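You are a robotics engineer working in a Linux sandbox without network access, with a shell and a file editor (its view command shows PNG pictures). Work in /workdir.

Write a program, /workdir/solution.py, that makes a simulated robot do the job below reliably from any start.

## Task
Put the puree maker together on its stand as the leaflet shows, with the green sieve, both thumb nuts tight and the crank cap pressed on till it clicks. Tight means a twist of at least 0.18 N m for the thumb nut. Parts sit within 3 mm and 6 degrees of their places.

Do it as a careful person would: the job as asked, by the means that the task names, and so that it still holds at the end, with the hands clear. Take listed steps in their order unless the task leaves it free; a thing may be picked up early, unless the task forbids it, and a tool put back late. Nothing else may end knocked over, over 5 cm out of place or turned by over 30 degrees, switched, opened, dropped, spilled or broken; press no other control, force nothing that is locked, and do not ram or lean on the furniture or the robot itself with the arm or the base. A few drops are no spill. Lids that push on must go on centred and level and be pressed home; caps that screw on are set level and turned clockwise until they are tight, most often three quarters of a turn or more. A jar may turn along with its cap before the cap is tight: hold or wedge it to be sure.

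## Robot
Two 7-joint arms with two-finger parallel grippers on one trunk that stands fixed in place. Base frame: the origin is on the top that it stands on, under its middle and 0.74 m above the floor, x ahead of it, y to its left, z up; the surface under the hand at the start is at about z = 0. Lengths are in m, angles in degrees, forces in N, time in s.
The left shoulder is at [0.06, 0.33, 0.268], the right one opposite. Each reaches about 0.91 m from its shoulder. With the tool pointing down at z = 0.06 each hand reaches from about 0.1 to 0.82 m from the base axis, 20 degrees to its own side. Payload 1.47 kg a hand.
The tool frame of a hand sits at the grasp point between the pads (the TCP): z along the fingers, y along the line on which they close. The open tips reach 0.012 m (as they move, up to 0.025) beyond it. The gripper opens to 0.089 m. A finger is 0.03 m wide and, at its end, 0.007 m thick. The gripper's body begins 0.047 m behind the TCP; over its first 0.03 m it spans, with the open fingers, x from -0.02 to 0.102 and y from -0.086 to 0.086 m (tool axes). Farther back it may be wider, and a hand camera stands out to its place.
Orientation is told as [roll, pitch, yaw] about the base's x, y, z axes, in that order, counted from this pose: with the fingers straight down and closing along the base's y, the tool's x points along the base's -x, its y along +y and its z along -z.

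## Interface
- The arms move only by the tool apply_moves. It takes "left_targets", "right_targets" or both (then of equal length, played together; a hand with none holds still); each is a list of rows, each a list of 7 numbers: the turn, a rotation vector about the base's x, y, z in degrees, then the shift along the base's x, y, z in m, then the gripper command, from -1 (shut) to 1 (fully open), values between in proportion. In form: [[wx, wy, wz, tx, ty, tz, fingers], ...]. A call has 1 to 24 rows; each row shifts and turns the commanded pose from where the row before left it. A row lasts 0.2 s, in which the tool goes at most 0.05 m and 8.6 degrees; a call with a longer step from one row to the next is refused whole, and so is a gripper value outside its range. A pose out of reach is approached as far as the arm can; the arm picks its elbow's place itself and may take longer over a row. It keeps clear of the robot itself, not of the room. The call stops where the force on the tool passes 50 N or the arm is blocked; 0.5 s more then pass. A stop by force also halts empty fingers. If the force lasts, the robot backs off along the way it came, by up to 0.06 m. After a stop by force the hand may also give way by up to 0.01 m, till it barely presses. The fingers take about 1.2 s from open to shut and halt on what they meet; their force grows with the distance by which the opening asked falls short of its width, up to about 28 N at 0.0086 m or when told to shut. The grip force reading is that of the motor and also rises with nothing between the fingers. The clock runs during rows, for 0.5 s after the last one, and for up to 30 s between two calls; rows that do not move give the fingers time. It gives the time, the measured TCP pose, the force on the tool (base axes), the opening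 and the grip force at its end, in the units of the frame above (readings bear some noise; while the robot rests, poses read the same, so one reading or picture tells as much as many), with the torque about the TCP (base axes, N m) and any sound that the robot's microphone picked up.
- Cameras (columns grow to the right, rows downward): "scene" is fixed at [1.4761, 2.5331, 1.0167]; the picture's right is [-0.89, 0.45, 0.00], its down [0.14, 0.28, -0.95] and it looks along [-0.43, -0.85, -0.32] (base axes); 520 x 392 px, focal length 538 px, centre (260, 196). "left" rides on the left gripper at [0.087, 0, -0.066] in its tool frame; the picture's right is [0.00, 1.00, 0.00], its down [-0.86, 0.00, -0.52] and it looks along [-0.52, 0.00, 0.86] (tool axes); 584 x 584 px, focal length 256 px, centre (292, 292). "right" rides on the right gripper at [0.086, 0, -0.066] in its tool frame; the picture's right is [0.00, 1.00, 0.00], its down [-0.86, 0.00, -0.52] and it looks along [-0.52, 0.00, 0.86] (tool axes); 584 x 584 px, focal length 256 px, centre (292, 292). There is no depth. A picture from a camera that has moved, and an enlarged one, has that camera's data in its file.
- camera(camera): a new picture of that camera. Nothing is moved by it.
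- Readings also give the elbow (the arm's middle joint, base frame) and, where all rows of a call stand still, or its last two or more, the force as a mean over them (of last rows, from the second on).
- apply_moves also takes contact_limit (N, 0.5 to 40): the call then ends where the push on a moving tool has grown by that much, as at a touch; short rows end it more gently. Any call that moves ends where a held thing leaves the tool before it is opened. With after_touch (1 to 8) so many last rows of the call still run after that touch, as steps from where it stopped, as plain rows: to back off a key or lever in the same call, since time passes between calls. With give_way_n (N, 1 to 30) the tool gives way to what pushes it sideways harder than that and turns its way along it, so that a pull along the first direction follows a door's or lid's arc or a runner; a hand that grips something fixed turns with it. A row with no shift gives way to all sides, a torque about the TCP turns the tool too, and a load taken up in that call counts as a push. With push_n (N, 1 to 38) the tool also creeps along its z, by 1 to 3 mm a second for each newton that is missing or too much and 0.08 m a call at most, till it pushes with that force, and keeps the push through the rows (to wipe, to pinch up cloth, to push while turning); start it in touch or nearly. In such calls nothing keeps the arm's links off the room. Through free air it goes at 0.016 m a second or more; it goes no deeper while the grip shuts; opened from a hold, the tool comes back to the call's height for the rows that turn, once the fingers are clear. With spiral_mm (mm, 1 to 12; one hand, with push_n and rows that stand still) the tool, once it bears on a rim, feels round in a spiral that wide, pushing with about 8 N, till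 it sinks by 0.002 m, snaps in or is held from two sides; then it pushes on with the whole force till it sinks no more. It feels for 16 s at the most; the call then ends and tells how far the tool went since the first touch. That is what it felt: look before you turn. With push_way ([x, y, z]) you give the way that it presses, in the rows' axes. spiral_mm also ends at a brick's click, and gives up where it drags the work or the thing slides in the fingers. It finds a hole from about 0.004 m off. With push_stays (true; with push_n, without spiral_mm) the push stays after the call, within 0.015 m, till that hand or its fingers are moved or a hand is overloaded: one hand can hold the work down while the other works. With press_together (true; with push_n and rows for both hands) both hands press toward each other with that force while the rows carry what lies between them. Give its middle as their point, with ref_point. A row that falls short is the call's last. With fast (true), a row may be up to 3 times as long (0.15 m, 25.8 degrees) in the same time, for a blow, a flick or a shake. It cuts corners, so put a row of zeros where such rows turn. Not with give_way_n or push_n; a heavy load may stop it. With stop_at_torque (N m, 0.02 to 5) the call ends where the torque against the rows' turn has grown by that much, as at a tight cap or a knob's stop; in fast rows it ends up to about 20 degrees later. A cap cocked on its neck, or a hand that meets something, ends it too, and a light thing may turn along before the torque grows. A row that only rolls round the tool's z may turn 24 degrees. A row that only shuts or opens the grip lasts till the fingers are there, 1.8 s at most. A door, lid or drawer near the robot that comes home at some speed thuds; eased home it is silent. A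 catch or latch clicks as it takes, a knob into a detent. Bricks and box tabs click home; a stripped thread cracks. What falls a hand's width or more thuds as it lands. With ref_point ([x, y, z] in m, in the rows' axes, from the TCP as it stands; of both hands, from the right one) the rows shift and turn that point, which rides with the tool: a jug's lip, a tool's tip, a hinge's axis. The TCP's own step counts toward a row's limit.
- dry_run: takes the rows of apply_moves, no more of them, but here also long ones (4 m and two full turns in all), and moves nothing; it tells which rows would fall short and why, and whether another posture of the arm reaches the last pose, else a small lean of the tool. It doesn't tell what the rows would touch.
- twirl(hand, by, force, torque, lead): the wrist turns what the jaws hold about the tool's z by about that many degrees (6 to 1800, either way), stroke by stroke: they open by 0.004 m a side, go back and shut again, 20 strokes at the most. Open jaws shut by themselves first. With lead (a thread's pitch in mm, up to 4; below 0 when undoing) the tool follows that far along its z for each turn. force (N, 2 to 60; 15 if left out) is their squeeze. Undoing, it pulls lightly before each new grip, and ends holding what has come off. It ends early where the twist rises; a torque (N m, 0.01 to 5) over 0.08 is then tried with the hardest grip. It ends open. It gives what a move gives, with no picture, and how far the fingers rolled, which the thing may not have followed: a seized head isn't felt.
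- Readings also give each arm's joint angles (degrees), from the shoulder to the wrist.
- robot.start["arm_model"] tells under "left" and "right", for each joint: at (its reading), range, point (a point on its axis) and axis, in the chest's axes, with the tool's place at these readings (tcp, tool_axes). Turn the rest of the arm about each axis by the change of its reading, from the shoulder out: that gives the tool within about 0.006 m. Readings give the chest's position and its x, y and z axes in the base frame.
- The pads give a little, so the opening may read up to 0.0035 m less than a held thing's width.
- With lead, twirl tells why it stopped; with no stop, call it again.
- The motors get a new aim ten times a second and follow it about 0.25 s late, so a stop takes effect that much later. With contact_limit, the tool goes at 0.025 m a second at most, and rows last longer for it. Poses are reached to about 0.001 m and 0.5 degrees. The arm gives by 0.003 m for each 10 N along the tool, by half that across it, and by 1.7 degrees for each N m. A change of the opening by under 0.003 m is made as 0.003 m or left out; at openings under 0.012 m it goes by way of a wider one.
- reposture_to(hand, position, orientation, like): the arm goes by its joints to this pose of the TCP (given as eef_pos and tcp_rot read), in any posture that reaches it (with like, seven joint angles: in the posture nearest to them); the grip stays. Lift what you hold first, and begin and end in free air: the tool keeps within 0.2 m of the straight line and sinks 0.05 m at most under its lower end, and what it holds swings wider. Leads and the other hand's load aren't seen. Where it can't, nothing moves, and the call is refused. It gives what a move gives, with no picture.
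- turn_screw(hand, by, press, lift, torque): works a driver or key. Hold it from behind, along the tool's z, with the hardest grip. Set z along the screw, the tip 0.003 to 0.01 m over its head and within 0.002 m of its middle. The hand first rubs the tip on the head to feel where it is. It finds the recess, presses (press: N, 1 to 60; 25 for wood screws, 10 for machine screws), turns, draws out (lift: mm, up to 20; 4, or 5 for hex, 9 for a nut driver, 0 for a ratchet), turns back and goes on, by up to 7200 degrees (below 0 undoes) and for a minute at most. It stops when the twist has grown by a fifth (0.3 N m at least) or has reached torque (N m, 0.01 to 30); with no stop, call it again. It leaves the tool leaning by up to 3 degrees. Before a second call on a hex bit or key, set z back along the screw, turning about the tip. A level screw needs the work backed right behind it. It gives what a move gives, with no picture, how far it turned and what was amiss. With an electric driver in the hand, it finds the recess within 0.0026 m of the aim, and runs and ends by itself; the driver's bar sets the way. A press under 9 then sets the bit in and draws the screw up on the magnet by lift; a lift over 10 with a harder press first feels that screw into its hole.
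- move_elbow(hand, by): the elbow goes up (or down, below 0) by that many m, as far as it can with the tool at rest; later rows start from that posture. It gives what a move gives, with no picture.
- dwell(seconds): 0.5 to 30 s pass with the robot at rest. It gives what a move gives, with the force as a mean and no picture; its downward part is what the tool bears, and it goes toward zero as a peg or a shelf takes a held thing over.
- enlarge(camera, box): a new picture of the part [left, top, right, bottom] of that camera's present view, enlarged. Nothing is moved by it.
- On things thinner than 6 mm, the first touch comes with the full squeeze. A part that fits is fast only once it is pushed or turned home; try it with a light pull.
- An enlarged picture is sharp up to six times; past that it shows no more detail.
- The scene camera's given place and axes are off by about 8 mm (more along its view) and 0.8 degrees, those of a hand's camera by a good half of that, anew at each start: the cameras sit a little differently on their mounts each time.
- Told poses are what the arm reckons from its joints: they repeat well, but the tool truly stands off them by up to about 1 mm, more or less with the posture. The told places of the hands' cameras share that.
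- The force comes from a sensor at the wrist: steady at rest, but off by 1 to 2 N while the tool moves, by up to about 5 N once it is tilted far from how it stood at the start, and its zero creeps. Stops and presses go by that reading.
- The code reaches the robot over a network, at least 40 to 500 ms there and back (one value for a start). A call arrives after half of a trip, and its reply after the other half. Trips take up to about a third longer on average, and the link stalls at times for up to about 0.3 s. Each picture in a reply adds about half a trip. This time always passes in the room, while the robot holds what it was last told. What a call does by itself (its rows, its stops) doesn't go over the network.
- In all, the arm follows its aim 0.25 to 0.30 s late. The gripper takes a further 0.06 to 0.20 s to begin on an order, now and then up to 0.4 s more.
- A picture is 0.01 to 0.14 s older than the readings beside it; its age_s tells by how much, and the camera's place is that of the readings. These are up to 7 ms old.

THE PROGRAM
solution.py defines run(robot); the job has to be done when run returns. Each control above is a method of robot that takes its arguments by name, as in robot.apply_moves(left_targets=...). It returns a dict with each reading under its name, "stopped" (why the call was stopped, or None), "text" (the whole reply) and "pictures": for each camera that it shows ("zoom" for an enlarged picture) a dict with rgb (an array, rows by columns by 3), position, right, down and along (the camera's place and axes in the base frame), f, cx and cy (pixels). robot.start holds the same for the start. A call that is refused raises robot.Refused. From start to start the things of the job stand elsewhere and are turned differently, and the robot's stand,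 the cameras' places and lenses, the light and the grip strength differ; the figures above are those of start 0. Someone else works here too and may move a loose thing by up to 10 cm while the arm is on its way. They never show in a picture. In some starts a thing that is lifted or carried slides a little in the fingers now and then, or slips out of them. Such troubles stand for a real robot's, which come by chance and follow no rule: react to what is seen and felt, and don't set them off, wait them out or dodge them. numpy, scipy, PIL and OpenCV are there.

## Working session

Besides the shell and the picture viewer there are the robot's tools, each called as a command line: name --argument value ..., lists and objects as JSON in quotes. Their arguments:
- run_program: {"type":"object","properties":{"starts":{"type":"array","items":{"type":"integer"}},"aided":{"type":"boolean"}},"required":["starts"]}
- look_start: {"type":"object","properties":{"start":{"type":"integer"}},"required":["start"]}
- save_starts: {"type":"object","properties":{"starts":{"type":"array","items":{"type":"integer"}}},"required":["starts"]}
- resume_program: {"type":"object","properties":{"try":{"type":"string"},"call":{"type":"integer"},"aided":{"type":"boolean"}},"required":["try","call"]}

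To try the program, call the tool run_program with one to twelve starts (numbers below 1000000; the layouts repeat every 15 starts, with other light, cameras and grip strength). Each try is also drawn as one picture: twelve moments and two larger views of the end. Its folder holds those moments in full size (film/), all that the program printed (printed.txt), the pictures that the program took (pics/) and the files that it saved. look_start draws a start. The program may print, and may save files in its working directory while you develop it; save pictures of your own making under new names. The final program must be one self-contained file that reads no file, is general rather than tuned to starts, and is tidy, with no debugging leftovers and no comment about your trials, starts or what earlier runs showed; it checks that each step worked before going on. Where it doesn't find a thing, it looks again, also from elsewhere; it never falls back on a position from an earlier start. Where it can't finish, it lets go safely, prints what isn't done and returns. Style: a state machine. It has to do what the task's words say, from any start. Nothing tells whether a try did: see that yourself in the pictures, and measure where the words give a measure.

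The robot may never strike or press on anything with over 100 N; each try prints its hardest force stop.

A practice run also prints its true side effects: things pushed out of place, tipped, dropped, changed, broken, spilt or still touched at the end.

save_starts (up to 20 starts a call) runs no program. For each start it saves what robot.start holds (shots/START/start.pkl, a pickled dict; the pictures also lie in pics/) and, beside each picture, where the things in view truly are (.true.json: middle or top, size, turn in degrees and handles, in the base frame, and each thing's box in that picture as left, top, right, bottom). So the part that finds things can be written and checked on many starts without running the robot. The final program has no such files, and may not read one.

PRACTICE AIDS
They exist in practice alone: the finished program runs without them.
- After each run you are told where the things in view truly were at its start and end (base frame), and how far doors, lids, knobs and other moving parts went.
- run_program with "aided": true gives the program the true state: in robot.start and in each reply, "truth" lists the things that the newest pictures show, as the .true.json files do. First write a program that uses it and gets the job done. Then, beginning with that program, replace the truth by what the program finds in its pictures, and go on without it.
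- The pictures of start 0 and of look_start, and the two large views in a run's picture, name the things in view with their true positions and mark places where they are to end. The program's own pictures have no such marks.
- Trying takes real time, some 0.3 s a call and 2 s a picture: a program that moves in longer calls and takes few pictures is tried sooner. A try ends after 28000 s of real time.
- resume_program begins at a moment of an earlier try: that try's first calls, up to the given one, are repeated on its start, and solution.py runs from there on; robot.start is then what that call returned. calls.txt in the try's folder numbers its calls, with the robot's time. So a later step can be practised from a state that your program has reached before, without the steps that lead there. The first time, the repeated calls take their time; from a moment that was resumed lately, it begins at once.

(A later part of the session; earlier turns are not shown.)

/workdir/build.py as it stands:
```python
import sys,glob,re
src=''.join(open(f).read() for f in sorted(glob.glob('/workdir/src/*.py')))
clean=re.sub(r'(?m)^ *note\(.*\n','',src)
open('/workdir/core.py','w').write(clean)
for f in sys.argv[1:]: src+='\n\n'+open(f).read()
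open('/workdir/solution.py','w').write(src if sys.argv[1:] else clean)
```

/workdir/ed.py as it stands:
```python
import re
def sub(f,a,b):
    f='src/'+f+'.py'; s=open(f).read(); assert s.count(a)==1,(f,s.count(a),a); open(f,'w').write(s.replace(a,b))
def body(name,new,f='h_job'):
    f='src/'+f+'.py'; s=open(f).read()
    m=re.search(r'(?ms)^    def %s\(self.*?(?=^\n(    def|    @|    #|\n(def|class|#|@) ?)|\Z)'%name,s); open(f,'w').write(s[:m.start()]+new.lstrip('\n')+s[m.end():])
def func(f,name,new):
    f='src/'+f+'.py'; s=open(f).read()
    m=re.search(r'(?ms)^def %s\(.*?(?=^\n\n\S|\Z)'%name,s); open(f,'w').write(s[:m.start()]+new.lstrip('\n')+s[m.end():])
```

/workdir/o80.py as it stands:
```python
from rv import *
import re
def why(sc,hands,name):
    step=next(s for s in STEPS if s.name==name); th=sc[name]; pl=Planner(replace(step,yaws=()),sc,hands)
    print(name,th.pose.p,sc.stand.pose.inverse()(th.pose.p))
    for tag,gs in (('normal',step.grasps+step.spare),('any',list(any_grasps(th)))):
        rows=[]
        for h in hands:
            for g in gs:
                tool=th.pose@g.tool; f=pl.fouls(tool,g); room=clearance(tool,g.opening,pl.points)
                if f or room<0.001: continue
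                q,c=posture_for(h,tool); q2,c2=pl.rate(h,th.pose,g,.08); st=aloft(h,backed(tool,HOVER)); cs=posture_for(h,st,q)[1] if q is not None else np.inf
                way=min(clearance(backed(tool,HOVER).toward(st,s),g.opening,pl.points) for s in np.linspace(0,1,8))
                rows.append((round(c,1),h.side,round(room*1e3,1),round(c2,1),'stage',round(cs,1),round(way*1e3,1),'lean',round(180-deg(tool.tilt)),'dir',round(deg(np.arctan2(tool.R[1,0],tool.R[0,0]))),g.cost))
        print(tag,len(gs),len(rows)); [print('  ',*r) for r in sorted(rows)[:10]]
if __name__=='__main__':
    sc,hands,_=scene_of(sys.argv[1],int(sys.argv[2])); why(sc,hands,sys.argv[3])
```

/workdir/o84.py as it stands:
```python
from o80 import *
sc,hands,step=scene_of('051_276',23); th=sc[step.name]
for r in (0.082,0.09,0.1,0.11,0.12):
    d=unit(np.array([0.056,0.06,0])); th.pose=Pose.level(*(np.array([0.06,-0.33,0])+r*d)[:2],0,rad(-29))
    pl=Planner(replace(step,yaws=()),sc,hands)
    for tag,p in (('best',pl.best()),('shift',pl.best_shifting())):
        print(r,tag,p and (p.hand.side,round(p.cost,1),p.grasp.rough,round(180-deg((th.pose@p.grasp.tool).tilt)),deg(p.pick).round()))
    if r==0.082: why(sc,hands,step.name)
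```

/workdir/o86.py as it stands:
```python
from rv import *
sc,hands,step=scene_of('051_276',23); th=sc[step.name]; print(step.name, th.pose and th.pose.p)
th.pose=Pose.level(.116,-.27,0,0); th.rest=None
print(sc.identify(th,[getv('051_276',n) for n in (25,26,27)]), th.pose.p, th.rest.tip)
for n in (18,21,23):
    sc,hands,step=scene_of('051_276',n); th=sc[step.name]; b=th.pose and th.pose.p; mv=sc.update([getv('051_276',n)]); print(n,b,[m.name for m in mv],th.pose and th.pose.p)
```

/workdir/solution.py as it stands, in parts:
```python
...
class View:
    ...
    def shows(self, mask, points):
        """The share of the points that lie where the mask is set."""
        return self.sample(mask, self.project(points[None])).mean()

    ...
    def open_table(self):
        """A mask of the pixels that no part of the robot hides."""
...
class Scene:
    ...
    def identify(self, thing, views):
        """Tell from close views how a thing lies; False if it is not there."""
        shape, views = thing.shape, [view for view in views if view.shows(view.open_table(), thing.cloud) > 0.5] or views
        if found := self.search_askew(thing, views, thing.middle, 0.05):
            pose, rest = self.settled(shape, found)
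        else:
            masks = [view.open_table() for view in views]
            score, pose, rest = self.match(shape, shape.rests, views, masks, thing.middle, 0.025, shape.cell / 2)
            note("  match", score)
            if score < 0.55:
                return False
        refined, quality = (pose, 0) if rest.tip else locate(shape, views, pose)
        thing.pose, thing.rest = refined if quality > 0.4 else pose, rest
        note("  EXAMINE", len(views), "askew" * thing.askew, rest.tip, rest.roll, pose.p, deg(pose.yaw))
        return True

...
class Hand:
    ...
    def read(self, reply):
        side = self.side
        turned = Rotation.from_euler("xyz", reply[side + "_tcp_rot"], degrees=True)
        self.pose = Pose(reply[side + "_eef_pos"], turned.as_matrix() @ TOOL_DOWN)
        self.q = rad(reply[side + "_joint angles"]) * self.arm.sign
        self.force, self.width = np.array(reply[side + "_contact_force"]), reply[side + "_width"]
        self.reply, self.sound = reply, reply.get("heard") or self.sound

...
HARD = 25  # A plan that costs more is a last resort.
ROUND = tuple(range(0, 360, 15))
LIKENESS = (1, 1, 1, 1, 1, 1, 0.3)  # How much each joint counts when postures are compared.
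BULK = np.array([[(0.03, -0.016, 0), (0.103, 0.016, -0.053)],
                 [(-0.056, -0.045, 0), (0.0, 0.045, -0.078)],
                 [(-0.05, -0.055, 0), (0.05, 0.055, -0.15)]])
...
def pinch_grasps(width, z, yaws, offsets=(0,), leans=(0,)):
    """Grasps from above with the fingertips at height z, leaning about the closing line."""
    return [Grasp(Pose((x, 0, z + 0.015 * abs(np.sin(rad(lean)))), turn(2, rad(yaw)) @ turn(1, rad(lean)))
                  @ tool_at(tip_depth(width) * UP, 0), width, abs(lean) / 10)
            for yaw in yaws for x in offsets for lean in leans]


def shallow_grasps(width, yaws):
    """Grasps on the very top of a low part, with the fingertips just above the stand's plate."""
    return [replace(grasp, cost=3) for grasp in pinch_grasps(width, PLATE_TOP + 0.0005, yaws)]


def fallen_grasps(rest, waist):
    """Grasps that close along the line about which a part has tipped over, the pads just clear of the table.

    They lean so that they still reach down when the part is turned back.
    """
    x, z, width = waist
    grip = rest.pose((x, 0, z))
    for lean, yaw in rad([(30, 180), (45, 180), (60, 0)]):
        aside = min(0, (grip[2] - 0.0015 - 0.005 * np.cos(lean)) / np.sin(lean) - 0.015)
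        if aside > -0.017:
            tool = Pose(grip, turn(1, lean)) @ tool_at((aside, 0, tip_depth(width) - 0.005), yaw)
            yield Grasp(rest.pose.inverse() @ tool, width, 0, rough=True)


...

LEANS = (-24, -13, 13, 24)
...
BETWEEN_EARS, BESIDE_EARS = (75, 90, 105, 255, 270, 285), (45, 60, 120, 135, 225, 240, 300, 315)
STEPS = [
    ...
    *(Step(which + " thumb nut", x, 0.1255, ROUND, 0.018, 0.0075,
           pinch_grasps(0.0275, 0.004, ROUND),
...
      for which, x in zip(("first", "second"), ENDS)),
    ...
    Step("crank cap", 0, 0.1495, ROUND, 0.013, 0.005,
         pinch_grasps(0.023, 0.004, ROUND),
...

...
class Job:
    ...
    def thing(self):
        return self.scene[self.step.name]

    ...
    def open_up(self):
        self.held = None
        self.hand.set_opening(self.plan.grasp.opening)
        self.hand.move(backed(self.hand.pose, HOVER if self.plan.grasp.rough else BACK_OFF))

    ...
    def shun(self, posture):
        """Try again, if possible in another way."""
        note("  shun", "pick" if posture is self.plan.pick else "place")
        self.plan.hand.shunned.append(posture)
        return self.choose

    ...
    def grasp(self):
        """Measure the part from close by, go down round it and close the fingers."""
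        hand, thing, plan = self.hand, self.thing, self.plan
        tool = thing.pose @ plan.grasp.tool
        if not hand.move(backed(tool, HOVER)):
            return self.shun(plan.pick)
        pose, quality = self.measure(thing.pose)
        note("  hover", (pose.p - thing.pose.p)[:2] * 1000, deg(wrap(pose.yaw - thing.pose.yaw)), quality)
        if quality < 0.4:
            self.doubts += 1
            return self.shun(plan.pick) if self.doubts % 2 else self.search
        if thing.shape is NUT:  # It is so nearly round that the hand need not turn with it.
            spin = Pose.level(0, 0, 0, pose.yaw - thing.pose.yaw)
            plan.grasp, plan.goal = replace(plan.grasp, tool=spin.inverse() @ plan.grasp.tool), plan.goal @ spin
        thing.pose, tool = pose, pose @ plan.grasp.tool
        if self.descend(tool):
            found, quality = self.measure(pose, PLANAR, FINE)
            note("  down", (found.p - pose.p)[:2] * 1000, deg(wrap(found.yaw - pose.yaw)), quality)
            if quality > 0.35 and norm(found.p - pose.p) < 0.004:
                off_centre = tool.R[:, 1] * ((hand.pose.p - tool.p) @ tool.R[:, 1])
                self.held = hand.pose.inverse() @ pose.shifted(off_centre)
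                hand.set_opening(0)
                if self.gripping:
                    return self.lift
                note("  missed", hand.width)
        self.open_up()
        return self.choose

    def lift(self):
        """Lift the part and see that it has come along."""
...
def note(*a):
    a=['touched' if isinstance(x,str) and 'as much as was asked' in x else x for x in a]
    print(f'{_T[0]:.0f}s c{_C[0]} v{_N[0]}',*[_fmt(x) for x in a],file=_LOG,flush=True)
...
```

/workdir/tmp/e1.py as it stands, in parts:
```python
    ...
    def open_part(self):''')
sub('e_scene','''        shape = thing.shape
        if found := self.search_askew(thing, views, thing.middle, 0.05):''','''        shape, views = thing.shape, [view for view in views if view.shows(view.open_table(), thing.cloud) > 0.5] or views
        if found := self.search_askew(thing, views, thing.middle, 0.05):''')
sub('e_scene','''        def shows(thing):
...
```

```bash
cd /workdir && grep -A8 -E "aside 35" runs/053_start292/log.txt runs/053_start296/log.txt runs/053_start299/log.txt -h | grep -v -E "REFUSED|BY ROWS|reposture|\* dry" | sed -E 's/\[[-0-9 ]+\] \[[-0-9 ]+\]//' | cut -c1-130 | head -70; nproc; uptime; ls -la --time-style=full-iso runs/053_start29*/log.txt
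```

```text
143s c75 v21 CRANK CAP right cost 8.0 aside 35  ()
--
647s c373 v80 FIRST THUMB NUT right cost 8.9 aside 35  ()
651s c377 v81   hover [-0.18 0.88] 7.9 0.78
656s c380 v82   down [-3.6 2.5] 14.0 0.57
664s c387 v83 FIRST THUMB NUT right cost 8.8 aside 35  ()
667s c391 v84   hover [0.41 0.86] 0.16 0.75
672s c394 v85   down [-2.1 0.47] 12.9 0.56
675s c397 v86   held 0.0288 0.79 [-0.29 0.53 -0.35] [0.09 -1.2 0.56] 4
680s c399 v86   carried True 0.03 [-6 -4 7 0 -3 3 2]
680s c400 v87   held 0.0288 0.79 [0.19 0.05 -0.25] [-0.09 -0.06 0.05] 4
683s c402 v87   touch [0.74 0.12 0.24] [0.10 -0.10 -0.20]
691s c410 v89 FIRST THUMB NUT right cost 0.42  0  ()
695s c414 v90   hover [0.05 0.55] 0.10 0.98
--
100s c48 v15 FIRST THUMB NUT left cost 3.9 aside 35  ()
104s c52 v16   hover [-1.3 -0.71] -12.0 0.80
108s c55 v17   down [0.00 0.00] 0.00 0.00
115s c62 v18 FIRST THUMB NUT left cost 3.8 aside 35  (MOVED first thumb nut)
117s c64 v19 FIRST THUMB NUT left cost 5.5 aside 24  ()
120s c68 v20   hover [-0.68 -0.34] 0.54 0.96
125s c71 v21   down [-1.1 -0.23] -0.05 0.62
128s c74 v22   held 0.0288 0.77 [-0.56 -0.10 -0.43] [0.08 -0.70 0.05] 4
132s c76 v22   carried True 0.03 [49 41 -71 5 -55 -30 43]
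132s c77 v23   held 0.0288 0.76 [0.08 -0.00 -0.08] [0.02 0.04 -0.04] 4
135s c79 v23   touch [-0.07 0.44 -2.2] [0.70 -1.1 -0.20]
144s c88 v25 CRANK CAP left cost 3.6 aside 13  ()
--
555s c347 v83 FIRST THUMB NUT left cost 8.5 aside 35  ()
558s c351 v84   hover [0.25 -0.15] -3.4 0.52
563s c354 v85   down [0.68 -0.09] 0.10 0.56
566s c357 v86   held 0.0288 0.76 [0.06 0.12 -0.15] [0.01 -1.2 0.24] 4
570s c359 v86   carried True 0.03 [16 -3 -17 -1 7 5 -6]
570s c360 v87   held 0.0288 0.83 [0.09 -0.01 -0.11] [0.10 0.02 0.11] 4
573s c362 v87   touch [0.49 -0.33 0.17] [0.00 -0.90 0.30]
580s c370 v89 FIRST THUMB NUT left cost 0.28  0  ()
583s c374 v90   hover [0.01 -1.3] -0.10 0.98
--
367s c181 v48 CRANK CAP left cost 16.4 aside 35  ()
--
377s c202 v49 CRANK CAP left cost 13.6 aside 35  ()
381s c206 v50   hover [0.71 -0.59] 0.00 0.78
387s c209 v51   down [-0.20 -0.43] 0.0000 0.46
390s c212 v52   held 0.0228 0.35 [0.00 0.00 0.00] [0.00 0.00 0.00] 8
402s c215 v52   carried True 0.23 [56 5 -74 -5 38 25 -23]
402s c216 v53   held 0.0228 0.70 [1.1 0.53 -3.1] [0.23 -6.3 -0.39] 8
406s c218 v53   touch [-0.75 0.15 3.3] [-0.50 0.20 0.30]
417s c226 v55 BOWL left cost 0.22  0  ()
421s c230 v56   hover [0.84 0.71] -0.0000 0.75
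2
 00:05:56 up 21:25,  0 users,  load average: 0.39, 0.95, 2.09
-rw-r--r-- 1 agent agent 12024 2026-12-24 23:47:53.609871551 +0000 runs/053_start292/log.txt
-rw-r--r-- 1 agent agent   225 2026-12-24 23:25:19.525932361 +0000 runs/053_start293/log.txt
-rw-r--r-- 1 agent agent 13025 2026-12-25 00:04:23.890365123 +0000 runs/053_start294/log.txt
-rw-r--r-- 1 agent agent  7484 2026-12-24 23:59:46.829043287 +0000 runs/053_start295/log.txt
-rw-r--r-- 1 agent agent 11551 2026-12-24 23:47:05.873873695 +0000 runs/053_start296/log.txt
-rw-r--r-- 1 agent agent 23411 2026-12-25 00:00:59.367134748 +0000 runs/053_start297/log.txt
-rw-r--r-- 1 agent agent 20409 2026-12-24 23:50:09.854003300 +0000 runs/053_start298/log.txt
-rw-r--r-- 1 agent agent 14411 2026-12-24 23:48:30.385869899 +0000 runs/053_start299/log.txt
```

```bash
cd /workdir && export OMP_NUM_THREADS=1 && cat > tmp/e4.py <<'E'
from ed import *
sub('g_plan','''LEANS = (-24, -13, 13, 24)
ANY_LEAN, STEEP_LEANS = (0, *LEANS), (-35, *LEANS)
''','')
sub('g_plan','''ROUND = tuple(range(0, 360, 15))
''','''ROUND = tuple(range(0, 360, 15))
LEANS = (-24, -13, 13, 24)
ANY_LEAN = (0, *LEANS)
''')
sub('g_plan','''def fallen_grasps(rest, waist):''','''def spare_grasps(width):
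    """Grasps for a low round part in a tight spot: leaning, shallow, or as a last resort leaning far."""
    far = [replace(grasp, cost=8) for grasp in pinch_grasps(width, 0.004, ROUND, leans=(-35,))]
    return pinch_grasps(width, 0.004, ROUND, leans=LEANS) + shallow_grasps(width, ROUND) + far


def fallen_grasps(rest, waist):''')
sub('g_plan','''           pinch_grasps(0.0275, 0.004, ROUND),
           pinch_grasps(0.0275, 0.004, ROUND, leans=STEEP_LEANS) + shallow_grasps(0.0275, ROUND), (0, 0.009, 0.0275))''','''           pinch_grasps(0.0275, 0.004, ROUND), spare_grasps(0.0275), (0, 0.009, 0.0275))''')
sub('g_plan','''         pinch_grasps(0.023, 0.004, ROUND),
         pinch_grasps(0.023, 0.004, ROUND, leans=STEEP_LEANS) + shallow_grasps(0.023, ROUND), (0, 0.009, 0.023))]''','''         pinch_grasps(0.023, 0.004, ROUND), spare_grasps(0.023), (0, 0.009, 0.023))]''')
sub('h_job','''                note("  missed", hand.width)
        self.open_up()
        return self.choose
''','''                note("  missed", hand.width)
        self.open_up()
        self.doubts += 1
        return self.shun(plan.pick) if self.doubts > 1 else self.choose
''')
E
PYTHONPATH=. python3 tmp/e4.py; python3 build.py; awk 'length>120{print FILENAME": "FNR}' solution.py; grep -nE "note\(|truth|open\(|pickle" solution.py; python3 -m pyflakes solution.py 2>&1 | head; wc -l solution.py; timeout 100 python3 o84.py | head -20 | cut -c1-140; sed -n '/^BETWEEN_EARS/,/^def hand_boxes/p' solution.py; cp solution.py tmp/clean_v14.py; rm -rf tmp/src_v14; cp -r src tmp/src_v14
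```

```text
solution.py: 833
python3.13: No module named pyflakes
1982 solution.py
0.082 best None
0.082 shift None
second thumb nut [ 0.116  -0.2701  0.    ] [-0.0738 -0.1889  0.    ]
normal 168 2
   3.4 right 2.5 inf stage 2.0 12.1 lean 24 dir 46 2.4
   3.7 left 2.5 inf stage 0.1 12.1 lean 24 dir 46 2.4
any 1462 4
   0.2 left 1.3 inf stage 0.2 36.6 lean 30 dir 30 7.663461538461539
   1.7 right 1.3 inf stage 1.9 36.6 lean 30 dir 30 7.663461538461539
   10.6 left 2.7 inf stage 0.0 21.9 lean 15 dir 45 6.64423076923077
   inf right 2.7 inf stage inf 21.9 lean 15 dir 45 6.64423076923077
0.09 best ('right', np.float64(17.5), False, 24, array([ -6., -72.,  80., 176.,  61.,  89., -45.]))
0.09 shift ('right', np.float64(12.5), True, 30, array([ 28., -20.,  12., 175.,  10.,  55.,   0.]))
0.1 best ('right', np.float64(11.4), False, 24, array([110., -71., -80., 174., -62.,  90.,  40.]))
0.1 shift ('right', np.float64(8.7), True, 30, array([ 41., -19.,  -3., 174.,   4.,  54.,   5.]))
0.11 best ('left', np.float64(9.3), False, 24, array([-48.,  38., -31., 109., -10.,  32., -95.]))
0.11 shift ('right', np.float64(7.1), True, 30, array([ 67., -18.,  -8., 174., -12.,  54.,  -5.]))
0.12 best ('left', np.float64(7.8), False, 24, array([-45.,  38., -32., 111.,  -8.,  31., -95.]))
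0.12 shift ('right', np.float64(7.2), True, 30, array([ 72., -17.,  -5., 173., -16.,  53., -10.]))
BETWEEN_EARS, BESIDE_EARS = (75, 90, 105, 255, 270, 285), (45, 60, 120, 135, 225, 240, 300, 315)
STEPS = [
    Step("bowl", 0, 0.012, ROUND, 0.008, 0,
         rim_grasps(0.0458, 0.034, 9, ROUND), rim_grasps(0.0458, 0.034, 9, ROUND, (-18, 18)), (0, 0.006, 0.076), 125),
    Step("hopper", 0, 0.0675, (0, 180), 0.032, 0,
         rim_grasps(0.053, 0.0345, 29, BETWEEN_EARS), rim_grasps(0.053, 0.0345, 29, BESIDE_EARS),
         (-POST, 0.047, 0.026), 120, rim_grasps(0.0385, 0.012, 180, ROUND)),
    Step("green sieve", 0, 0.0705, ROUND, 0.014, 0,
         pinch_grasps(0.013, 0.005, ROUND, leans=ANY_LEAN), [], (0, 0, 0.082), 105),
    Step("paddle", 0, 0.0735, (0, 120, 240), 0.016, 0,
         pinch_grasps(0.011, 0.036, ROUND, leans=ANY_LEAN), [], (0, 0.058, 0.011)),
    Step("bridge bar", 0, 0.1175, (0, 180), 0.045, 0,
         pinch_grasps(0.016, 0.0015, (0, 180), (-0.031, 0.031)),
         pinch_grasps(0.016, 0.0015, (0, 180), (-0.031, 0.031), LEANS)
         + pinch_grasps(0.016, 0.0015, (0, 180), (-0.055, 0.055), ANY_LEAN) + shallow_grasps(0.025, ROUND),
         (-0.037, 0.0035, 0.016), 120),
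    *(Step(which + " thumb nut", x, 0.1255, ROUND, 0.018, 0.0075,
           pinch_grasps(0.0275, 0.004, ROUND), spare_grasps(0.0275), (0, 0.009, 0.0275))
      for which, x in zip(("first", "second"), ENDS)),
    Step("crank", 0, 0.1375, (-60,), 0.025, 0,
         pinch_grasps(0.0245, 0.002, (0, 180)),
         pinch_grasps(0.0245, 0.002, (0, 180), leans=LEANS) + pinch_grasps(0.02, 0.018, ROUND, (0.052,), ANY_LEAN),
         (0.052, 0.031, 0.02)),
    Step("crank cap", 0, 0.1495, ROUND, 0.013, 0.005,
         pinch_grasps(0.023, 0.004, ROUND), spare_grasps(0.023), (0, 0.009, 0.023))]


def hand_boxes(width):
```

```bash
cd /workdir && export OMP_NUM_THREADS=1 && cat > tmp/e5.py <<'E'
from ed import *
sub('e_scene','''        shape, views = thing.shape, [view for view in views if view.shows(view.open_table(), thing.cloud) > 0.5] or views
''','''        shape = thing.shape
        views = [view for view in views if view.shows(view.open_table(), thing.cloud) > 0.5] or views
''')
E
PYTHONPATH=. python3 tmp/e5.py; python3 build.py; awk 'length>120{print FILENAME": "FNR}' solution.py; python3 o86.py; cat > tmp/unused.py <<'E'
import ast,re,collections
s=open('solution.py').read(); t=ast.parse(s)
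names=[]
for n in ast.walk(t):
    if isinstance(n,(ast.FunctionDef,ast.ClassDef)): names.append(n.name)
    if isinstance(n,ast.Name) and isinstance(n.ctx,ast.Store): names.append(n.id)
    if isinstance(n,ast.alias): names.append(n.asname or n.name)
w=collections.Counter(re.findall(r'\w+',s))
print('once:',[n for n in set(names) if w[n]<2])
E
python3 tmp/unused.py; grep -n "#" solution.py | grep -v "\-\-\-\-"; cp solution.py tmp/clean_v14.py; rm -rf tmp/src_v14; cp -r src tmp/src_v14
```

```text
second thumb nut None
True [ 0.1146 -0.269   0.    ] 0
18 [ 0.1957 -0.2345 -0.    ] ['second thumb nut'] [ 0.1171 -0.2712 -0.    ]
21 [ 0.1957 -0.2345 -0.    ] ['second thumb nut'] [ 0.1139 -0.2685 -0.    ]
23 None ['second thumb nut'] [ 0.114  -0.2681 -0.    ]
once: ['__matmul__', '__getitem__', '__call__']
208:# Colour weights under which a face is brighter than what lies around it.
813:        if thing.shape in (NUT, CAP):  # Their edges do not tell their tilt.
933:CEILING = 0.305  # Nothing on the table stands nearly as high.
935:# Parked, each hand is out at its side and the shoulder's housing points to the back.
1071:HARD = 25  # A plan that costs more is a last resort.
1075:LIKENESS = (1, 1, 1, 1, 1, 1, 0.3)  # How much each joint counts when postures are compared.
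1251:    span = np.linspace(arm.shoulder, wrist, 12)[..., :2]  # An arm that reaches round the mast cannot swing back freely.
1303:            return plan  # It lies half on the stand's plate.
1483:LEAST_QUALITY = {PADDLE: 0.3, BAR: 0.4}  # On the stand, other parts hide or match many of their edges.
1484:RIM_HELD, PLAY = (BOWL, HOPPER), 3  # These sit so many times less exactly in the fingers, and swing easily.
1533:    # Getting about
1580:    # Measuring
1629:    # States: getting to know the table
1705:    # States: fetching a part
1824:        if thing.shape is NUT:  # It is so nearly round that the hand need not turn with it.
1891:    # States: putting it on
1975:        if done is STEPS[0]:  # The hopper comes next, and will overhang what lies round the stand.
grep: warning: stray \ before -
grep: warning: stray \ before -
grep: warning: stray \ before -
```

run_program --starts '[300,301,302,303,304,305,306,307,308,309,310,311]'

```text
start 300: the program ran to its end; ended at 1112 s after 457 calls; force stops 0; side effects: none; picture: runs/054_start300/film.png
truly, at the start (base frame, m): puree bowl middle [0.314, 0.38, 0.026], turned -173.0 degrees; puree hopper middle [0.495, 0.289, 0.025], turned -141.0 degrees; fine sieve middle [0.417, 0.519, 0.009], turned -38.0 degrees; puree paddle middle [0.209, 0.256, 0.044], turned 144.0 degrees; bridge bar middle [0.275, -0.131, 0.008], turned -47.0 degrees; puree crank middle [0.057, 0.093, 0.02], turned 144.0 degrees; thumb nut middle [0.299, 0.061, 0.009], turned -39.0 degrees; thumb nut middle [0.175, 0.152, 0.009], turned -40.0 degrees; crank cap middle [0.135, 0.118, 0.01], turned 51.0 degrees; leaflet middle [0.555, -0.036, 0.133], turned -141.0 degrees
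truly, at the end (base frame, m): puree bowl middle [0.309, 0.194, 0.038], turned 146.0 degrees; puree hopper middle [0.307, 0.195, 0.093], turned -135.0 degrees; fine sieve middle [0.308, 0.194, 0.08], turned -86.0 degrees; puree paddle middle [0.31, 0.196, 0.118], turned 106.0 degrees; bridge bar middle [0.308, 0.194, 0.126], turned 45.0 degrees; puree crank middle [0.282, 0.201, 0.156], turned 166.0 degrees; thumb nut middle [0.368, 0.255, 0.134], turned -30.0 degrees; thumb nut middle [0.247, 0.134, 0.134], turned -67.0 degrees; crank cap middle [0.308, 0.194, 0.16], turned 33.0 degrees
The bowl slipped out of the fingers.
The green sieve slipped out of the fingers.
The puree maker is assembled.

start 301: the program ran to its end; ended at 802 s after 323 calls; force stops 0; side effects: none; picture: runs/054_start301/film.png
truly, at the start (base frame, m): puree bowl middle [0.104, -0.128, 0.026], turned 87.0 degrees; puree hopper middle [0.287, -0.029, 0.025], turned -115.0 degrees; fine sieve middle [0.223, -0.292, 0.009], turned 65.0 degrees; puree paddle middle [0.456, -0.222, 0.044], turned -158.0 degrees; bridge bar middle [0.459, -0.451, 0.008], turned -79.0 degrees; puree crank middle [0.539, -0.302, 0.02], turned -128.0 degrees; thumb nut middle [0.633, -0.351, 0.009], turned 162.0 degrees; thumb nut middle [0.445, -0.075, 0.009], turned -76.0 degrees; crank cap middle [0.395, -0.135, 0.01], turned 54.0 degrees; leaflet middle [0.504, 0.081, 0.133], turned -46.0 degrees
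truly, at the end (base frame, m): puree bowl middle [0.3, -0.186, 0.038], turned 42.0 degrees; puree hopper middle [0.301, -0.187, 0.093], turned -45.0 degrees; fine sieve middle [0.301, -0.186, 0.08], turned -70.0 degrees; puree paddle middle [0.3, -0.184, 0.118], turned -165.0 degrees; bridge bar middle [0.301, -0.187, 0.126], turned -45.0 degrees; puree crank middle [0.295, -0.212, 0.156], turned -105.0 degrees; thumb nut middle [0.361, -0.247, 0.134], turned 141.0 degrees; thumb nut middle [0.24, -0.127, 0.134], turned -127.0 degrees; crank cap middle [0.301, -0.186, 0.16], turned 43.0 degrees
The puree maker is assembled.

start 302: the program ran to its end; ended at 865 s after 364 calls; force stops 0; side effects: none; picture: runs/054_start302/film.png
truly, at the start (base frame, m): puree bowl middle [0.336, 0.438, 0.026], turned -8.0 degrees; puree hopper middle [0.526, 0.31, 0.025], turned -124.0 degrees; fine sieve middle [0.473, 0.505, 0.009], turned -8.0 degrees; puree paddle middle [0.266, 0.02, 0.044], turned 32.0 degrees; bridge bar middle [0.093, 0.021, 0.008], turned -44.0 degrees; puree crank middle [0.159, 0.17, 0.02], turned -155.0 degrees; thumb nut middle [0.282, -0.165, 0.009], turned 80.0 degrees; thumb nut middle [0.353, 0.049, 0.009], turned 89.0 degrees; crank cap middle [0.398, 0.098, 0.01], turned 150.0 degrees; leaflet middle [0.628, 0.006, 0.133], turned -139.0 degrees
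truly, at the end (base frame, m): puree bowl middle [0.309, 0.194, 0.038], turned -67.0 degrees; puree hopper middle [0.307, 0.194, 0.093], turned 45.0 degrees; fine sieve middle [0.307, 0.194, 0.08], turned -54.0 degrees; puree paddle middle [0.309, 0.196, 0.118], turned 105.0 degrees; bridge bar middle [0.307, 0.194, 0.126], turned 45.0 degrees; puree crank middle [0.282, 0.201, 0.156], turned 165.0 degrees; thumb nut middle [0.247, 0.134, 0.134], turned 83.0 degrees; crank cap middle [0.307, 0.195, 0.16], turned 164.0 degrees
The puree maker is assembled.

start 303: the program ran to its end; ended at 868 s after 384 calls; force stops 0; side effects: none; picture: runs/054_start303/film.png
truly, at the start (base frame, m): puree bowl middle [0.196, 0.412, 0.026], turned -168.0 degrees; puree hopper middle [0.374, 0.412, 0.025], turned -89.0 degrees; fine sieve middle [0.08, 0.591, 0.009], turned -35.0 degrees; puree paddle middle [0.401, 0.241, 0.044], turned -13.0 degrees; bridge bar middle [0.052, 0.168, 0.008], turned 38.0 degrees; puree crank middle [0.277, -0.106, 0.02], turned 47.0 degrees; thumb nut middle [0.364, 0.164, 0.009], turned -13.0 degrees; thumb nut middle [0.274, 0.066, 0.009], turned 15.0 degrees; crank cap middle [0.136, 0.028, 0.01], turned -124.0 degrees; leaflet middle [0.589, 0.151, 0.133], turned -94.0 degrees; stoneware crock middle [0.6, -0.245, 0.043], turned -90.0 degrees; coarse sieve middle [0.32, 0.615, 0.009], turned -90.0 degrees
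truly, at the end (base frame, m): puree bowl middle [0.231, 0.205, 0.038], turned 146.0 degrees; puree hopper middle [0.23, 0.205, 0.093], turned -90.0 degrees; fine sieve middle [0.23, 0.205, 0.08], turned -123.0 degrees; puree paddle middle [0.233, 0.204, 0.118], turned 31.0 degrees; bridge bar middle [0.23, 0.206, 0.126], turned -90.0 degrees; puree crank middle [0.208, 0.191, 0.156], turned -150.0 degrees; thumb nut middle [0.23, 0.29, 0.134], turned -41.0 degrees; thumb nut middle [0.23, 0.12, 0.134], turned -19.0 degrees; crank cap middle [0.231, 0.205, 0.16], turned -78.0 degrees
The puree maker is assembled.

start 304: the program ran to its end; ended at 862 s after 315 calls; force stops 0; side effects: none; picture: runs/054_start304/film.png
truly, at the start (base frame, m): puree bowl middle [0.36, -0.065, 0.026], turned -165.0 degrees; puree hopper middle [0.238, 0.072, 0.025], turned -44.0 degrees; fine sieve middle [0.099, -0.165, 0.009], turned -111.0 degrees; puree paddle middle [0.435, -0.308, 0.044], turned 172.0 degrees; bridge bar middle [0.303, -0.456, 0.008], turned 157.0 degrees; puree crank middle [0.478, -0.434, 0.02], turned -26.0 degrees; thumb nut middle [0.177, -0.297, 0.009], turned -109.0 degrees; thumb nut middle [0.541, -0.199, 0.009], turned -16.0 degrees; crank cap middle [0.586, -0.225, 0.01], turned 162.0 degrees; leaflet middle [0.547, 0.043, 0.133], turned -49.0 degrees
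truly, at the end (base frame, m): puree bowl middle [0.3, -0.188, 0.038], turned -164.0 degrees; puree hopper middle [0.3, -0.188, 0.093], turned 135.0 degrees; fine sieve middle [0.3, -0.188, 0.08], turned -80.0 degrees; puree paddle middle [0.298, -0.187, 0.118], turned -163.0 degrees; bridge bar middle [0.3, -0.188, 0.126], turned 135.0 degrees; puree crank middle [0.294, -0.214, 0.156], turned -103.0 degrees; thumb nut middle [0.24, -0.127, 0.134], turned -177.0 degrees; thumb nut middle [0.361, -0.248, 0.134], turned -48.0 degrees; crank cap middle [0.3, -0.188, 0.16], turned -179.0 degrees
The puree maker is assembled.

start 305: the program ran to its end; ended at 997 s after 408 calls; force stops 0; side effects: none; picture: runs/054_start305/film.png
truly, at the start (base frame, m): puree bowl middle [0.439, 0.361, 0.026], turned -140.0 degrees; puree hopper middle [0.543, 0.266, 0.025], turned -133.0 degrees; fine sieve middle [0.511, 0.506, 0.009], turned -92.0 degrees; puree paddle middle [0.244, 0.033, 0.044], turned -21.0 degrees; bridge bar middle [0.171, -0.088, 0.008], turned 142.0 degrees; puree crank middle [0.097, 0.141, 0.02], turned 90.0 degrees; thumb nut middle [0.314, 0.32, 0.009], turned 1.0 degrees; thumb nut middle [0.428, 0.184, 0.009], turned 124.0 degrees; crank cap middle [0.331, 0.095, 0.01], turned -166.0 degrees; leaflet middle [0.556, 0.007, 0.133], turned -135.0 degrees
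truly, at the end (base frame, m): puree bowl middle [0.308, 0.195, 0.038], turned 148.0 degrees; puree hopper middle [0.308, 0.194, 0.093], turned 45.0 degrees; fine sieve middle [0.308, 0.194, 0.08], turned -137.0 degrees; puree paddle middle [0.308, 0.192, 0.118], turned -15.0 degrees; bridge bar middle [0.308, 0.194, 0.126], turned -135.0 degrees; puree crank middle [0.282, 0.201, 0.156], turned 164.0 degrees; thumb nut middle [0.247, 0.134, 0.134], turned -89.0 degrees; thumb nut middle [0.368, 0.255, 0.134], turned 108.0 degrees; crank cap middle [0.308, 0.194, 0.16], turned -154.0 degrees
The puree maker is assembled.

start 306: the program ran to its end; ended at 873 s after 320 calls; force stops 0; side effects: none; picture: runs/054_start306/film.png
truly, at the start (base frame, m): puree bowl middle [0.395, -0.084, 0.026], turned -130.0 degrees; puree hopper middle [0.238, 0.05, 0.025], turned 146.0 degrees; fine sieve middle [0.004, -0.141, 0.009], turned 23.0 degrees; puree paddle middle [0.49, -0.166, 0.044], turned -110.0 degrees; bridge bar middle [0.354, -0.421, 0.008], turned 13.0 degrees; puree crank middle [0.627, -0.266, 0.02], turned -166.0 degrees; thumb nut middle [0.195, -0.234, 0.009], turned -29.0 degrees; thumb nut middle [0.483, -0.327, 0.009], turned 166.0 degrees; crank cap middle [0.52, -0.466, 0.01], turned -74.0 degrees; leaflet middle [0.535, 0.082, 0.133], turned -39.0 degrees
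truly, at the end (base frame, m): puree bowl middle [0.3, -0.188, 0.038], turned -148.0 degrees; puree hopper middle [0.301, -0.187, 0.093], turned 135.0 degrees; fine sieve middle [0.3, -0.187, 0.08], turned -83.0 degrees; puree paddle middle [0.299, -0.185, 0.118], turned -165.0 degrees; bridge bar middle [0.3, -0.187, 0.126], turned 135.0 degrees; puree crank middle [0.294, -0.213, 0.156], turned -105.0 degrees; thumb nut middle [0.24, -0.127, 0.134], turned -7.0 degrees; thumb nut middle [0.361, -0.247, 0.134], turned 160.0 degrees; crank cap middle [0.301, -0.187, 0.16], turned -28.0 degrees
The puree maker is assembled.

start 307: the program ran to its end; ended at 973 s after 420 calls; force stops 0; side effects: none; picture: runs/054_start307/film.png
truly, at the start (base frame, m): puree bowl middle [0.018, -0.194, 0.026], turned -23.0 degrees; puree hopper middle [0.24, -0.024, 0.025], turned 57.0 degrees; fine sieve middle [0.105, 0.05, 0.009], turned 44.0 degrees; puree paddle middle [0.225, -0.414, 0.044], turned -24.0 degrees; bridge bar middle [0.59, -0.508, 0.008], turned -60.0 degrees; puree crank middle [0.302, -0.472, 0.02], turned -129.0 degrees; thumb nut middle [0.243, -0.267, 0.009], turned 132.0 degrees; thumb nut middle [0.373, -0.348, 0.009], turned -179.0 degrees; crank cap middle [0.426, -0.229, 0.01], turned 89.0 degrees; leaflet middle [0.609, -0.03, 0.133], turned -42.0 degrees
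truly, at the end (base frame, m): puree bowl middle [0.3, -0.187, 0.038], turned -143.0 degrees; puree hopper middle [0.3, -0.187, 0.093], turned 135.0 degrees; fine sieve middle [0.3, -0.186, 0.08], turned 31.0 degrees; puree paddle middle [0.303, -0.186, 0.118], turned 74.0 degrees; bridge bar middle [0.301, -0.187, 0.126], turned -45.0 degrees; puree crank middle [0.294, -0.212, 0.156], turned -106.0 degrees; thumb nut middle [0.24, -0.127, 0.134], turned 154.0 degrees; thumb nut middle [0.361, -0.248, 0.134], turned 162.0 degrees; crank cap middle [0.301, -0.186, 0.16], turned 113.0 degrees
The bridge bar slipped out of the fingers.
The bridge bar slipped out of the fingers.
The puree maker is assembled.

start 308: the program ran to its end; ended at 851 s after 352 calls; force stops 0; side effects: none; picture: runs/054_start308/film.png
truly, at the start (base frame, m): puree bowl middle [0.024, 0.21, 0.026], turned -93.0 degrees; puree hopper middle [0.258, 0.25, 0.025], turned 89.0 degrees; fine sieve middle [0.124, 0.48, 0.009], turned 11.0 degrees; puree paddle middle [0.241, -0.046, 0.044], turned -66.0 degrees; bridge bar middle [0.056, -0.205, 0.008], turned 5.0 degrees; puree crank middle [0.241, -0.193, 0.02], turned -92.0 degrees; thumb nut middle [0.147, -0.101, 0.009], turned -28.0 degrees; thumb nut middle [0.362, 0.055, 0.009], turned -121.0 degrees; crank cap middle [0.329, -0.189, 0.01], turned 99.0 degrees; stoneware crock middle [0.55, -0.345, 0.043], turned -90.0 degrees
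truly, at the end (base frame, m): puree bowl middle [0.181, 0.104, 0.038], turned 14.0 degrees; puree hopper middle [0.181, 0.105, 0.093], turned 90.0 degrees; fine sieve middle [0.181, 0.104, 0.08], turned -64.0 degrees; puree paddle middle [0.179, 0.102, 0.118], turned -88.0 degrees; bridge bar middle [0.18, 0.104, 0.126], turned -90.0 degrees; puree crank middle [0.158, 0.09, 0.156], turned -148.0 degrees; thumb nut middle [0.18, 0.19, 0.134], turned -67.0 degrees; thumb nut middle [0.18, 0.02, 0.134], turned -125.0 degrees; crank cap middle [0.181, 0.104, 0.16], turned 101.0 degrees
The bridge bar slipped out of the fingers.
The puree maker is assembled.

start 309: the program ran to its end; ended at 903 s after 379 calls; force stops 0; side effects: none; picture: runs/054_start309/film.png
truly, at the start (base frame, m): puree bowl middle [0.271, 0.357, 0.026], turned -111.0 degrees; puree hopper middle [0.52, 0.219, 0.025], turned -134.0 degrees; fine sieve middle [0.43, 0.538, 0.009], turned 97.0 degrees; puree paddle middle [0.206, -0.066, 0.044], turned -91.0 degrees; bridge bar middle [0.342, -0.072, 0.008], turned 58.0 degrees; puree crank middle [0.177, 0.228, 0.02], turned 57.0 degrees; thumb nut middle [0.15, 0.129, 0.009], turned -106.0 degrees; thumb nut middle [0.371, 0.105, 0.009], turned 117.0 degrees; crank cap middle [0.116, -0.202, 0.01], turned 38.0 degrees; leaflet middle [0.595, -0.032, 0.133], turned -134.0 degrees
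truly, at the end (base frame, m): puree bowl middle [0.308, 0.194, 0.038], turned -155.0 degrees; puree hopper middle [0.308, 0.194, 0.093], turned -135.0 degrees; fine sieve middle [0.308, 0.195, 0.08], turned 37.0 degrees; puree paddle middle [0.308, 0.194, 0.118], turned -13.0 degrees; bridge bar middle [0.307, 0.195, 0.126], turned 45.0 degrees; puree crank middle [0.282, 0.202, 0.156], turned 167.0 degrees; thumb nut middle [0.247, 0.134, 0.134], turned -149.0 degrees; thumb nut middle [0.368, 0.255, 0.134], turned -150.0 degrees; crank cap middle [0.308, 0.196, 0.16], turned 9.0 degrees
The puree maker is assembled.

start 310: the program ran to its end; ended at 885 s after 305 calls; force stops 0; side effects: none; picture: runs/054_start310/film.png
truly, at the start (base frame, m): puree bowl middle [0.281, 0.401, 0.026], turned 26.0 degrees; puree hopper middle [0.517, 0.293, 0.025], turned -24.0 degrees; fine sieve middle [0.603, 0.534, 0.009], turned 86.0 degrees; puree paddle middle [0.177, 0.114, 0.045], turned -31.0 degrees; bridge bar middle [0.167, -0.182, 0.008], turned -13.0 degrees; puree crank middle [0.384, 0.035, 0.02], turned 77.0 degrees; thumb nut middle [0.347, 0.101, 0.009], turned 102.0 degrees; crank cap middle [0.232, -0.035, 0.01], turned 179.0 degrees; leaflet middle [0.607, -0.016, 0.133], turned -130.0 degrees
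truly, at the end (base frame, m): puree bowl middle [0.308, 0.194, 0.038], turned -19.0 degrees; puree hopper middle [0.307, 0.195, 0.093], turned 45.0 degrees; fine sieve middle [0.307, 0.194, 0.08], turned 41.0 degrees; puree paddle middle [0.308, 0.192, 0.118], turned -15.0 degrees; bridge bar middle [0.307, 0.194, 0.126], turned 45.0 degrees; puree crank middle [0.282, 0.201, 0.156], turned 165.0 degrees; thumb nut middle [0.368, 0.255, 0.134], turned 79.0 degrees; thumb nut middle [0.247, 0.134, 0.134], turned 38.0 degrees; crank cap middle [0.307, 0.194, 0.16], turned -153.0 degrees
The puree maker is assembled.

start 311: the program ran to its end; ended at 997 s after 372 calls; force stops 0; side effects: none; picture: runs/054_start311/film.png
truly, at the start (base frame, m): puree bowl middle [0.434, 0.118, 0.026], turned -146.0 degrees; puree hopper middle [0.545, 0.264, 0.025], turned -131.0 degrees; fine sieve middle [0.345, 0.397, 0.009], turned 51.0 degrees; puree paddle middle [0.331, 0.02, 0.044], turned 34.0 degrees; bridge bar middle [0.024, 0.139, 0.008], turned -22.0 degrees; puree crank middle [0.138, 0.062, 0.02], turned -151.0 degrees; thumb nut middle [0.199, -0.157, 0.009], turned 94.0 degrees; thumb nut middle [0.189, 0.287, 0.009], turned -158.0 degrees; leaflet middle [0.609, 0.007, 0.133], turned -127.0 degrees; coarse sieve middle [0.661, 0.421, 0.009], turned -135.0 degrees
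truly, at the end (base frame, m): puree bowl middle [0.308, 0.195, 0.038], turned -124.0 degrees; puree hopper middle [0.308, 0.195, 0.093], turned 45.0 degrees; fine sieve middle [0.308, 0.194, 0.08], turned 5.0 degrees; puree paddle middle [0.309, 0.193, 0.118], turned -14.0 degrees; bridge bar middle [0.307, 0.194, 0.126], turned 45.0 degrees; puree crank middle [0.282, 0.202, 0.156], turned 166.0 degrees; thumb nut middle [0.247, 0.134, 0.134], turned 92.0 degrees; thumb nut middle [0.368, 0.255, 0.134], turned -73.0 degrees; crank cap middle [0.308, 0.195, 0.16], turned -109.0 degrees
The puree maker is assembled.
```

```bash
cd /workdir && export OMP_NUM_THREADS=1; cat o65.py; cat o66.py; python3 o65.py 054; cp tmp/a.png tmp/b.png; python3 o66.py 054
```

```text
import sys,glob,json,re
import numpy as np
from PIL import Image,ImageDraw
run=sys.argv[1]
dirs=sorted(glob.glob(f'runs/{run}_start*'))
W=330
M=Image.new('RGB',(W*4,W*((len(dirs)+3)//4)))
for k,d in enumerate(dirs):
    js=sorted(glob.glob(d+'/pics/*.json'),key=lambda f:int(re.search(r'/(\d+)_',f[len(d):]).group(1)))
    js=[j for j in js if 'true' not in j]
    last=json.load(open(js[-1]))
    if k==0: print(last)
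    # stand position from the last zoom (looks at the cap)
    P=np.array(last['position']);im=Image.open(js[-1][:-5]+'.png')
    ray=np.array(last['along'])+np.array(last['right'])*(im.width/2-last['cx'])/last['f']+np.array(last['down'])*(im.height/2-last['cy'])/last['f']
    S=P+ray*(0.16-P[2])/ray[2]
    best=None
    for j in js[::-1][:14]:
        if 'zoom' in j or 'scene' in j: continue
        c=json.load(open(j)); v=S-[0,0,.03]-np.array(c['position'])
        z=v@c['along']
        if z<0.05: continue
        u=c['cx']+c['f']*(v@c['right'])/z; w=c['cy']+c['f']*(v@c['down'])/z
        if 40<u<544 and 30<w<400: best=(j,u,w,c['f']*0.13/z); break
    if best:
        j,u,w,r=best
        t=Image.open(j[:-5]+'.png').crop((u-r,w-r,u+r,w+r)).resize((W,W),Image.LANCZOS)
        ImageDraw.Draw(t).text((4,4),d[-3:]+' '+j.split('/')[-1]+' of '+js[-1].split('/')[-1],fill='yellow')
        M.paste(t,(W*(k%4),W*(k//4)))
M.save('tmp/a.png')
import sys,glob,json
import numpy as np
from PIL import Image,ImageDraw
run=sys.argv[1]
dirs=sorted(glob.glob(f'runs/{run}_start*'))
W,H=330,230
M=Image.new('RGB',(W*4,H*((len(dirs)+3)//4)))
for k,d in enumerate(dirs):
    f=sorted(glob.glob(d+'/film/*.png'))
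    a,b=(np.asarray(Image.open(x).convert('RGB'),float) for x in (f[0],f[-1]))
    diff=np.abs(a-b).max(2)>45
    o=b.copy(); o[diff]=0.4*o[diff]+0.6*np.array([255,0,255])
    s=a.shape[1]/520
    t=Image.fromarray(o.astype('uint8')).crop((120*s,110*s,400*s,305*s)).resize((W,H),Image.LANCZOS)
    ImageDraw.Draw(t).text((4,4),d[-3:],fill='yellow')
    M.paste(t,(W*(k%4),H*(k//4)))
M.save('tmp/a.png')
{'position': [0.3641, 0.1358, 0.2866], 'right': [-0.711, -0.7032, 0.0022], 'down': [-0.6022, 0.6105, 0.5145], 'along': [-0.363, 0.3645, -0.8575], 'f': 1527.2, 'cx': 298.0, 'cy': 184.7, 'age_s': 0.027}
```

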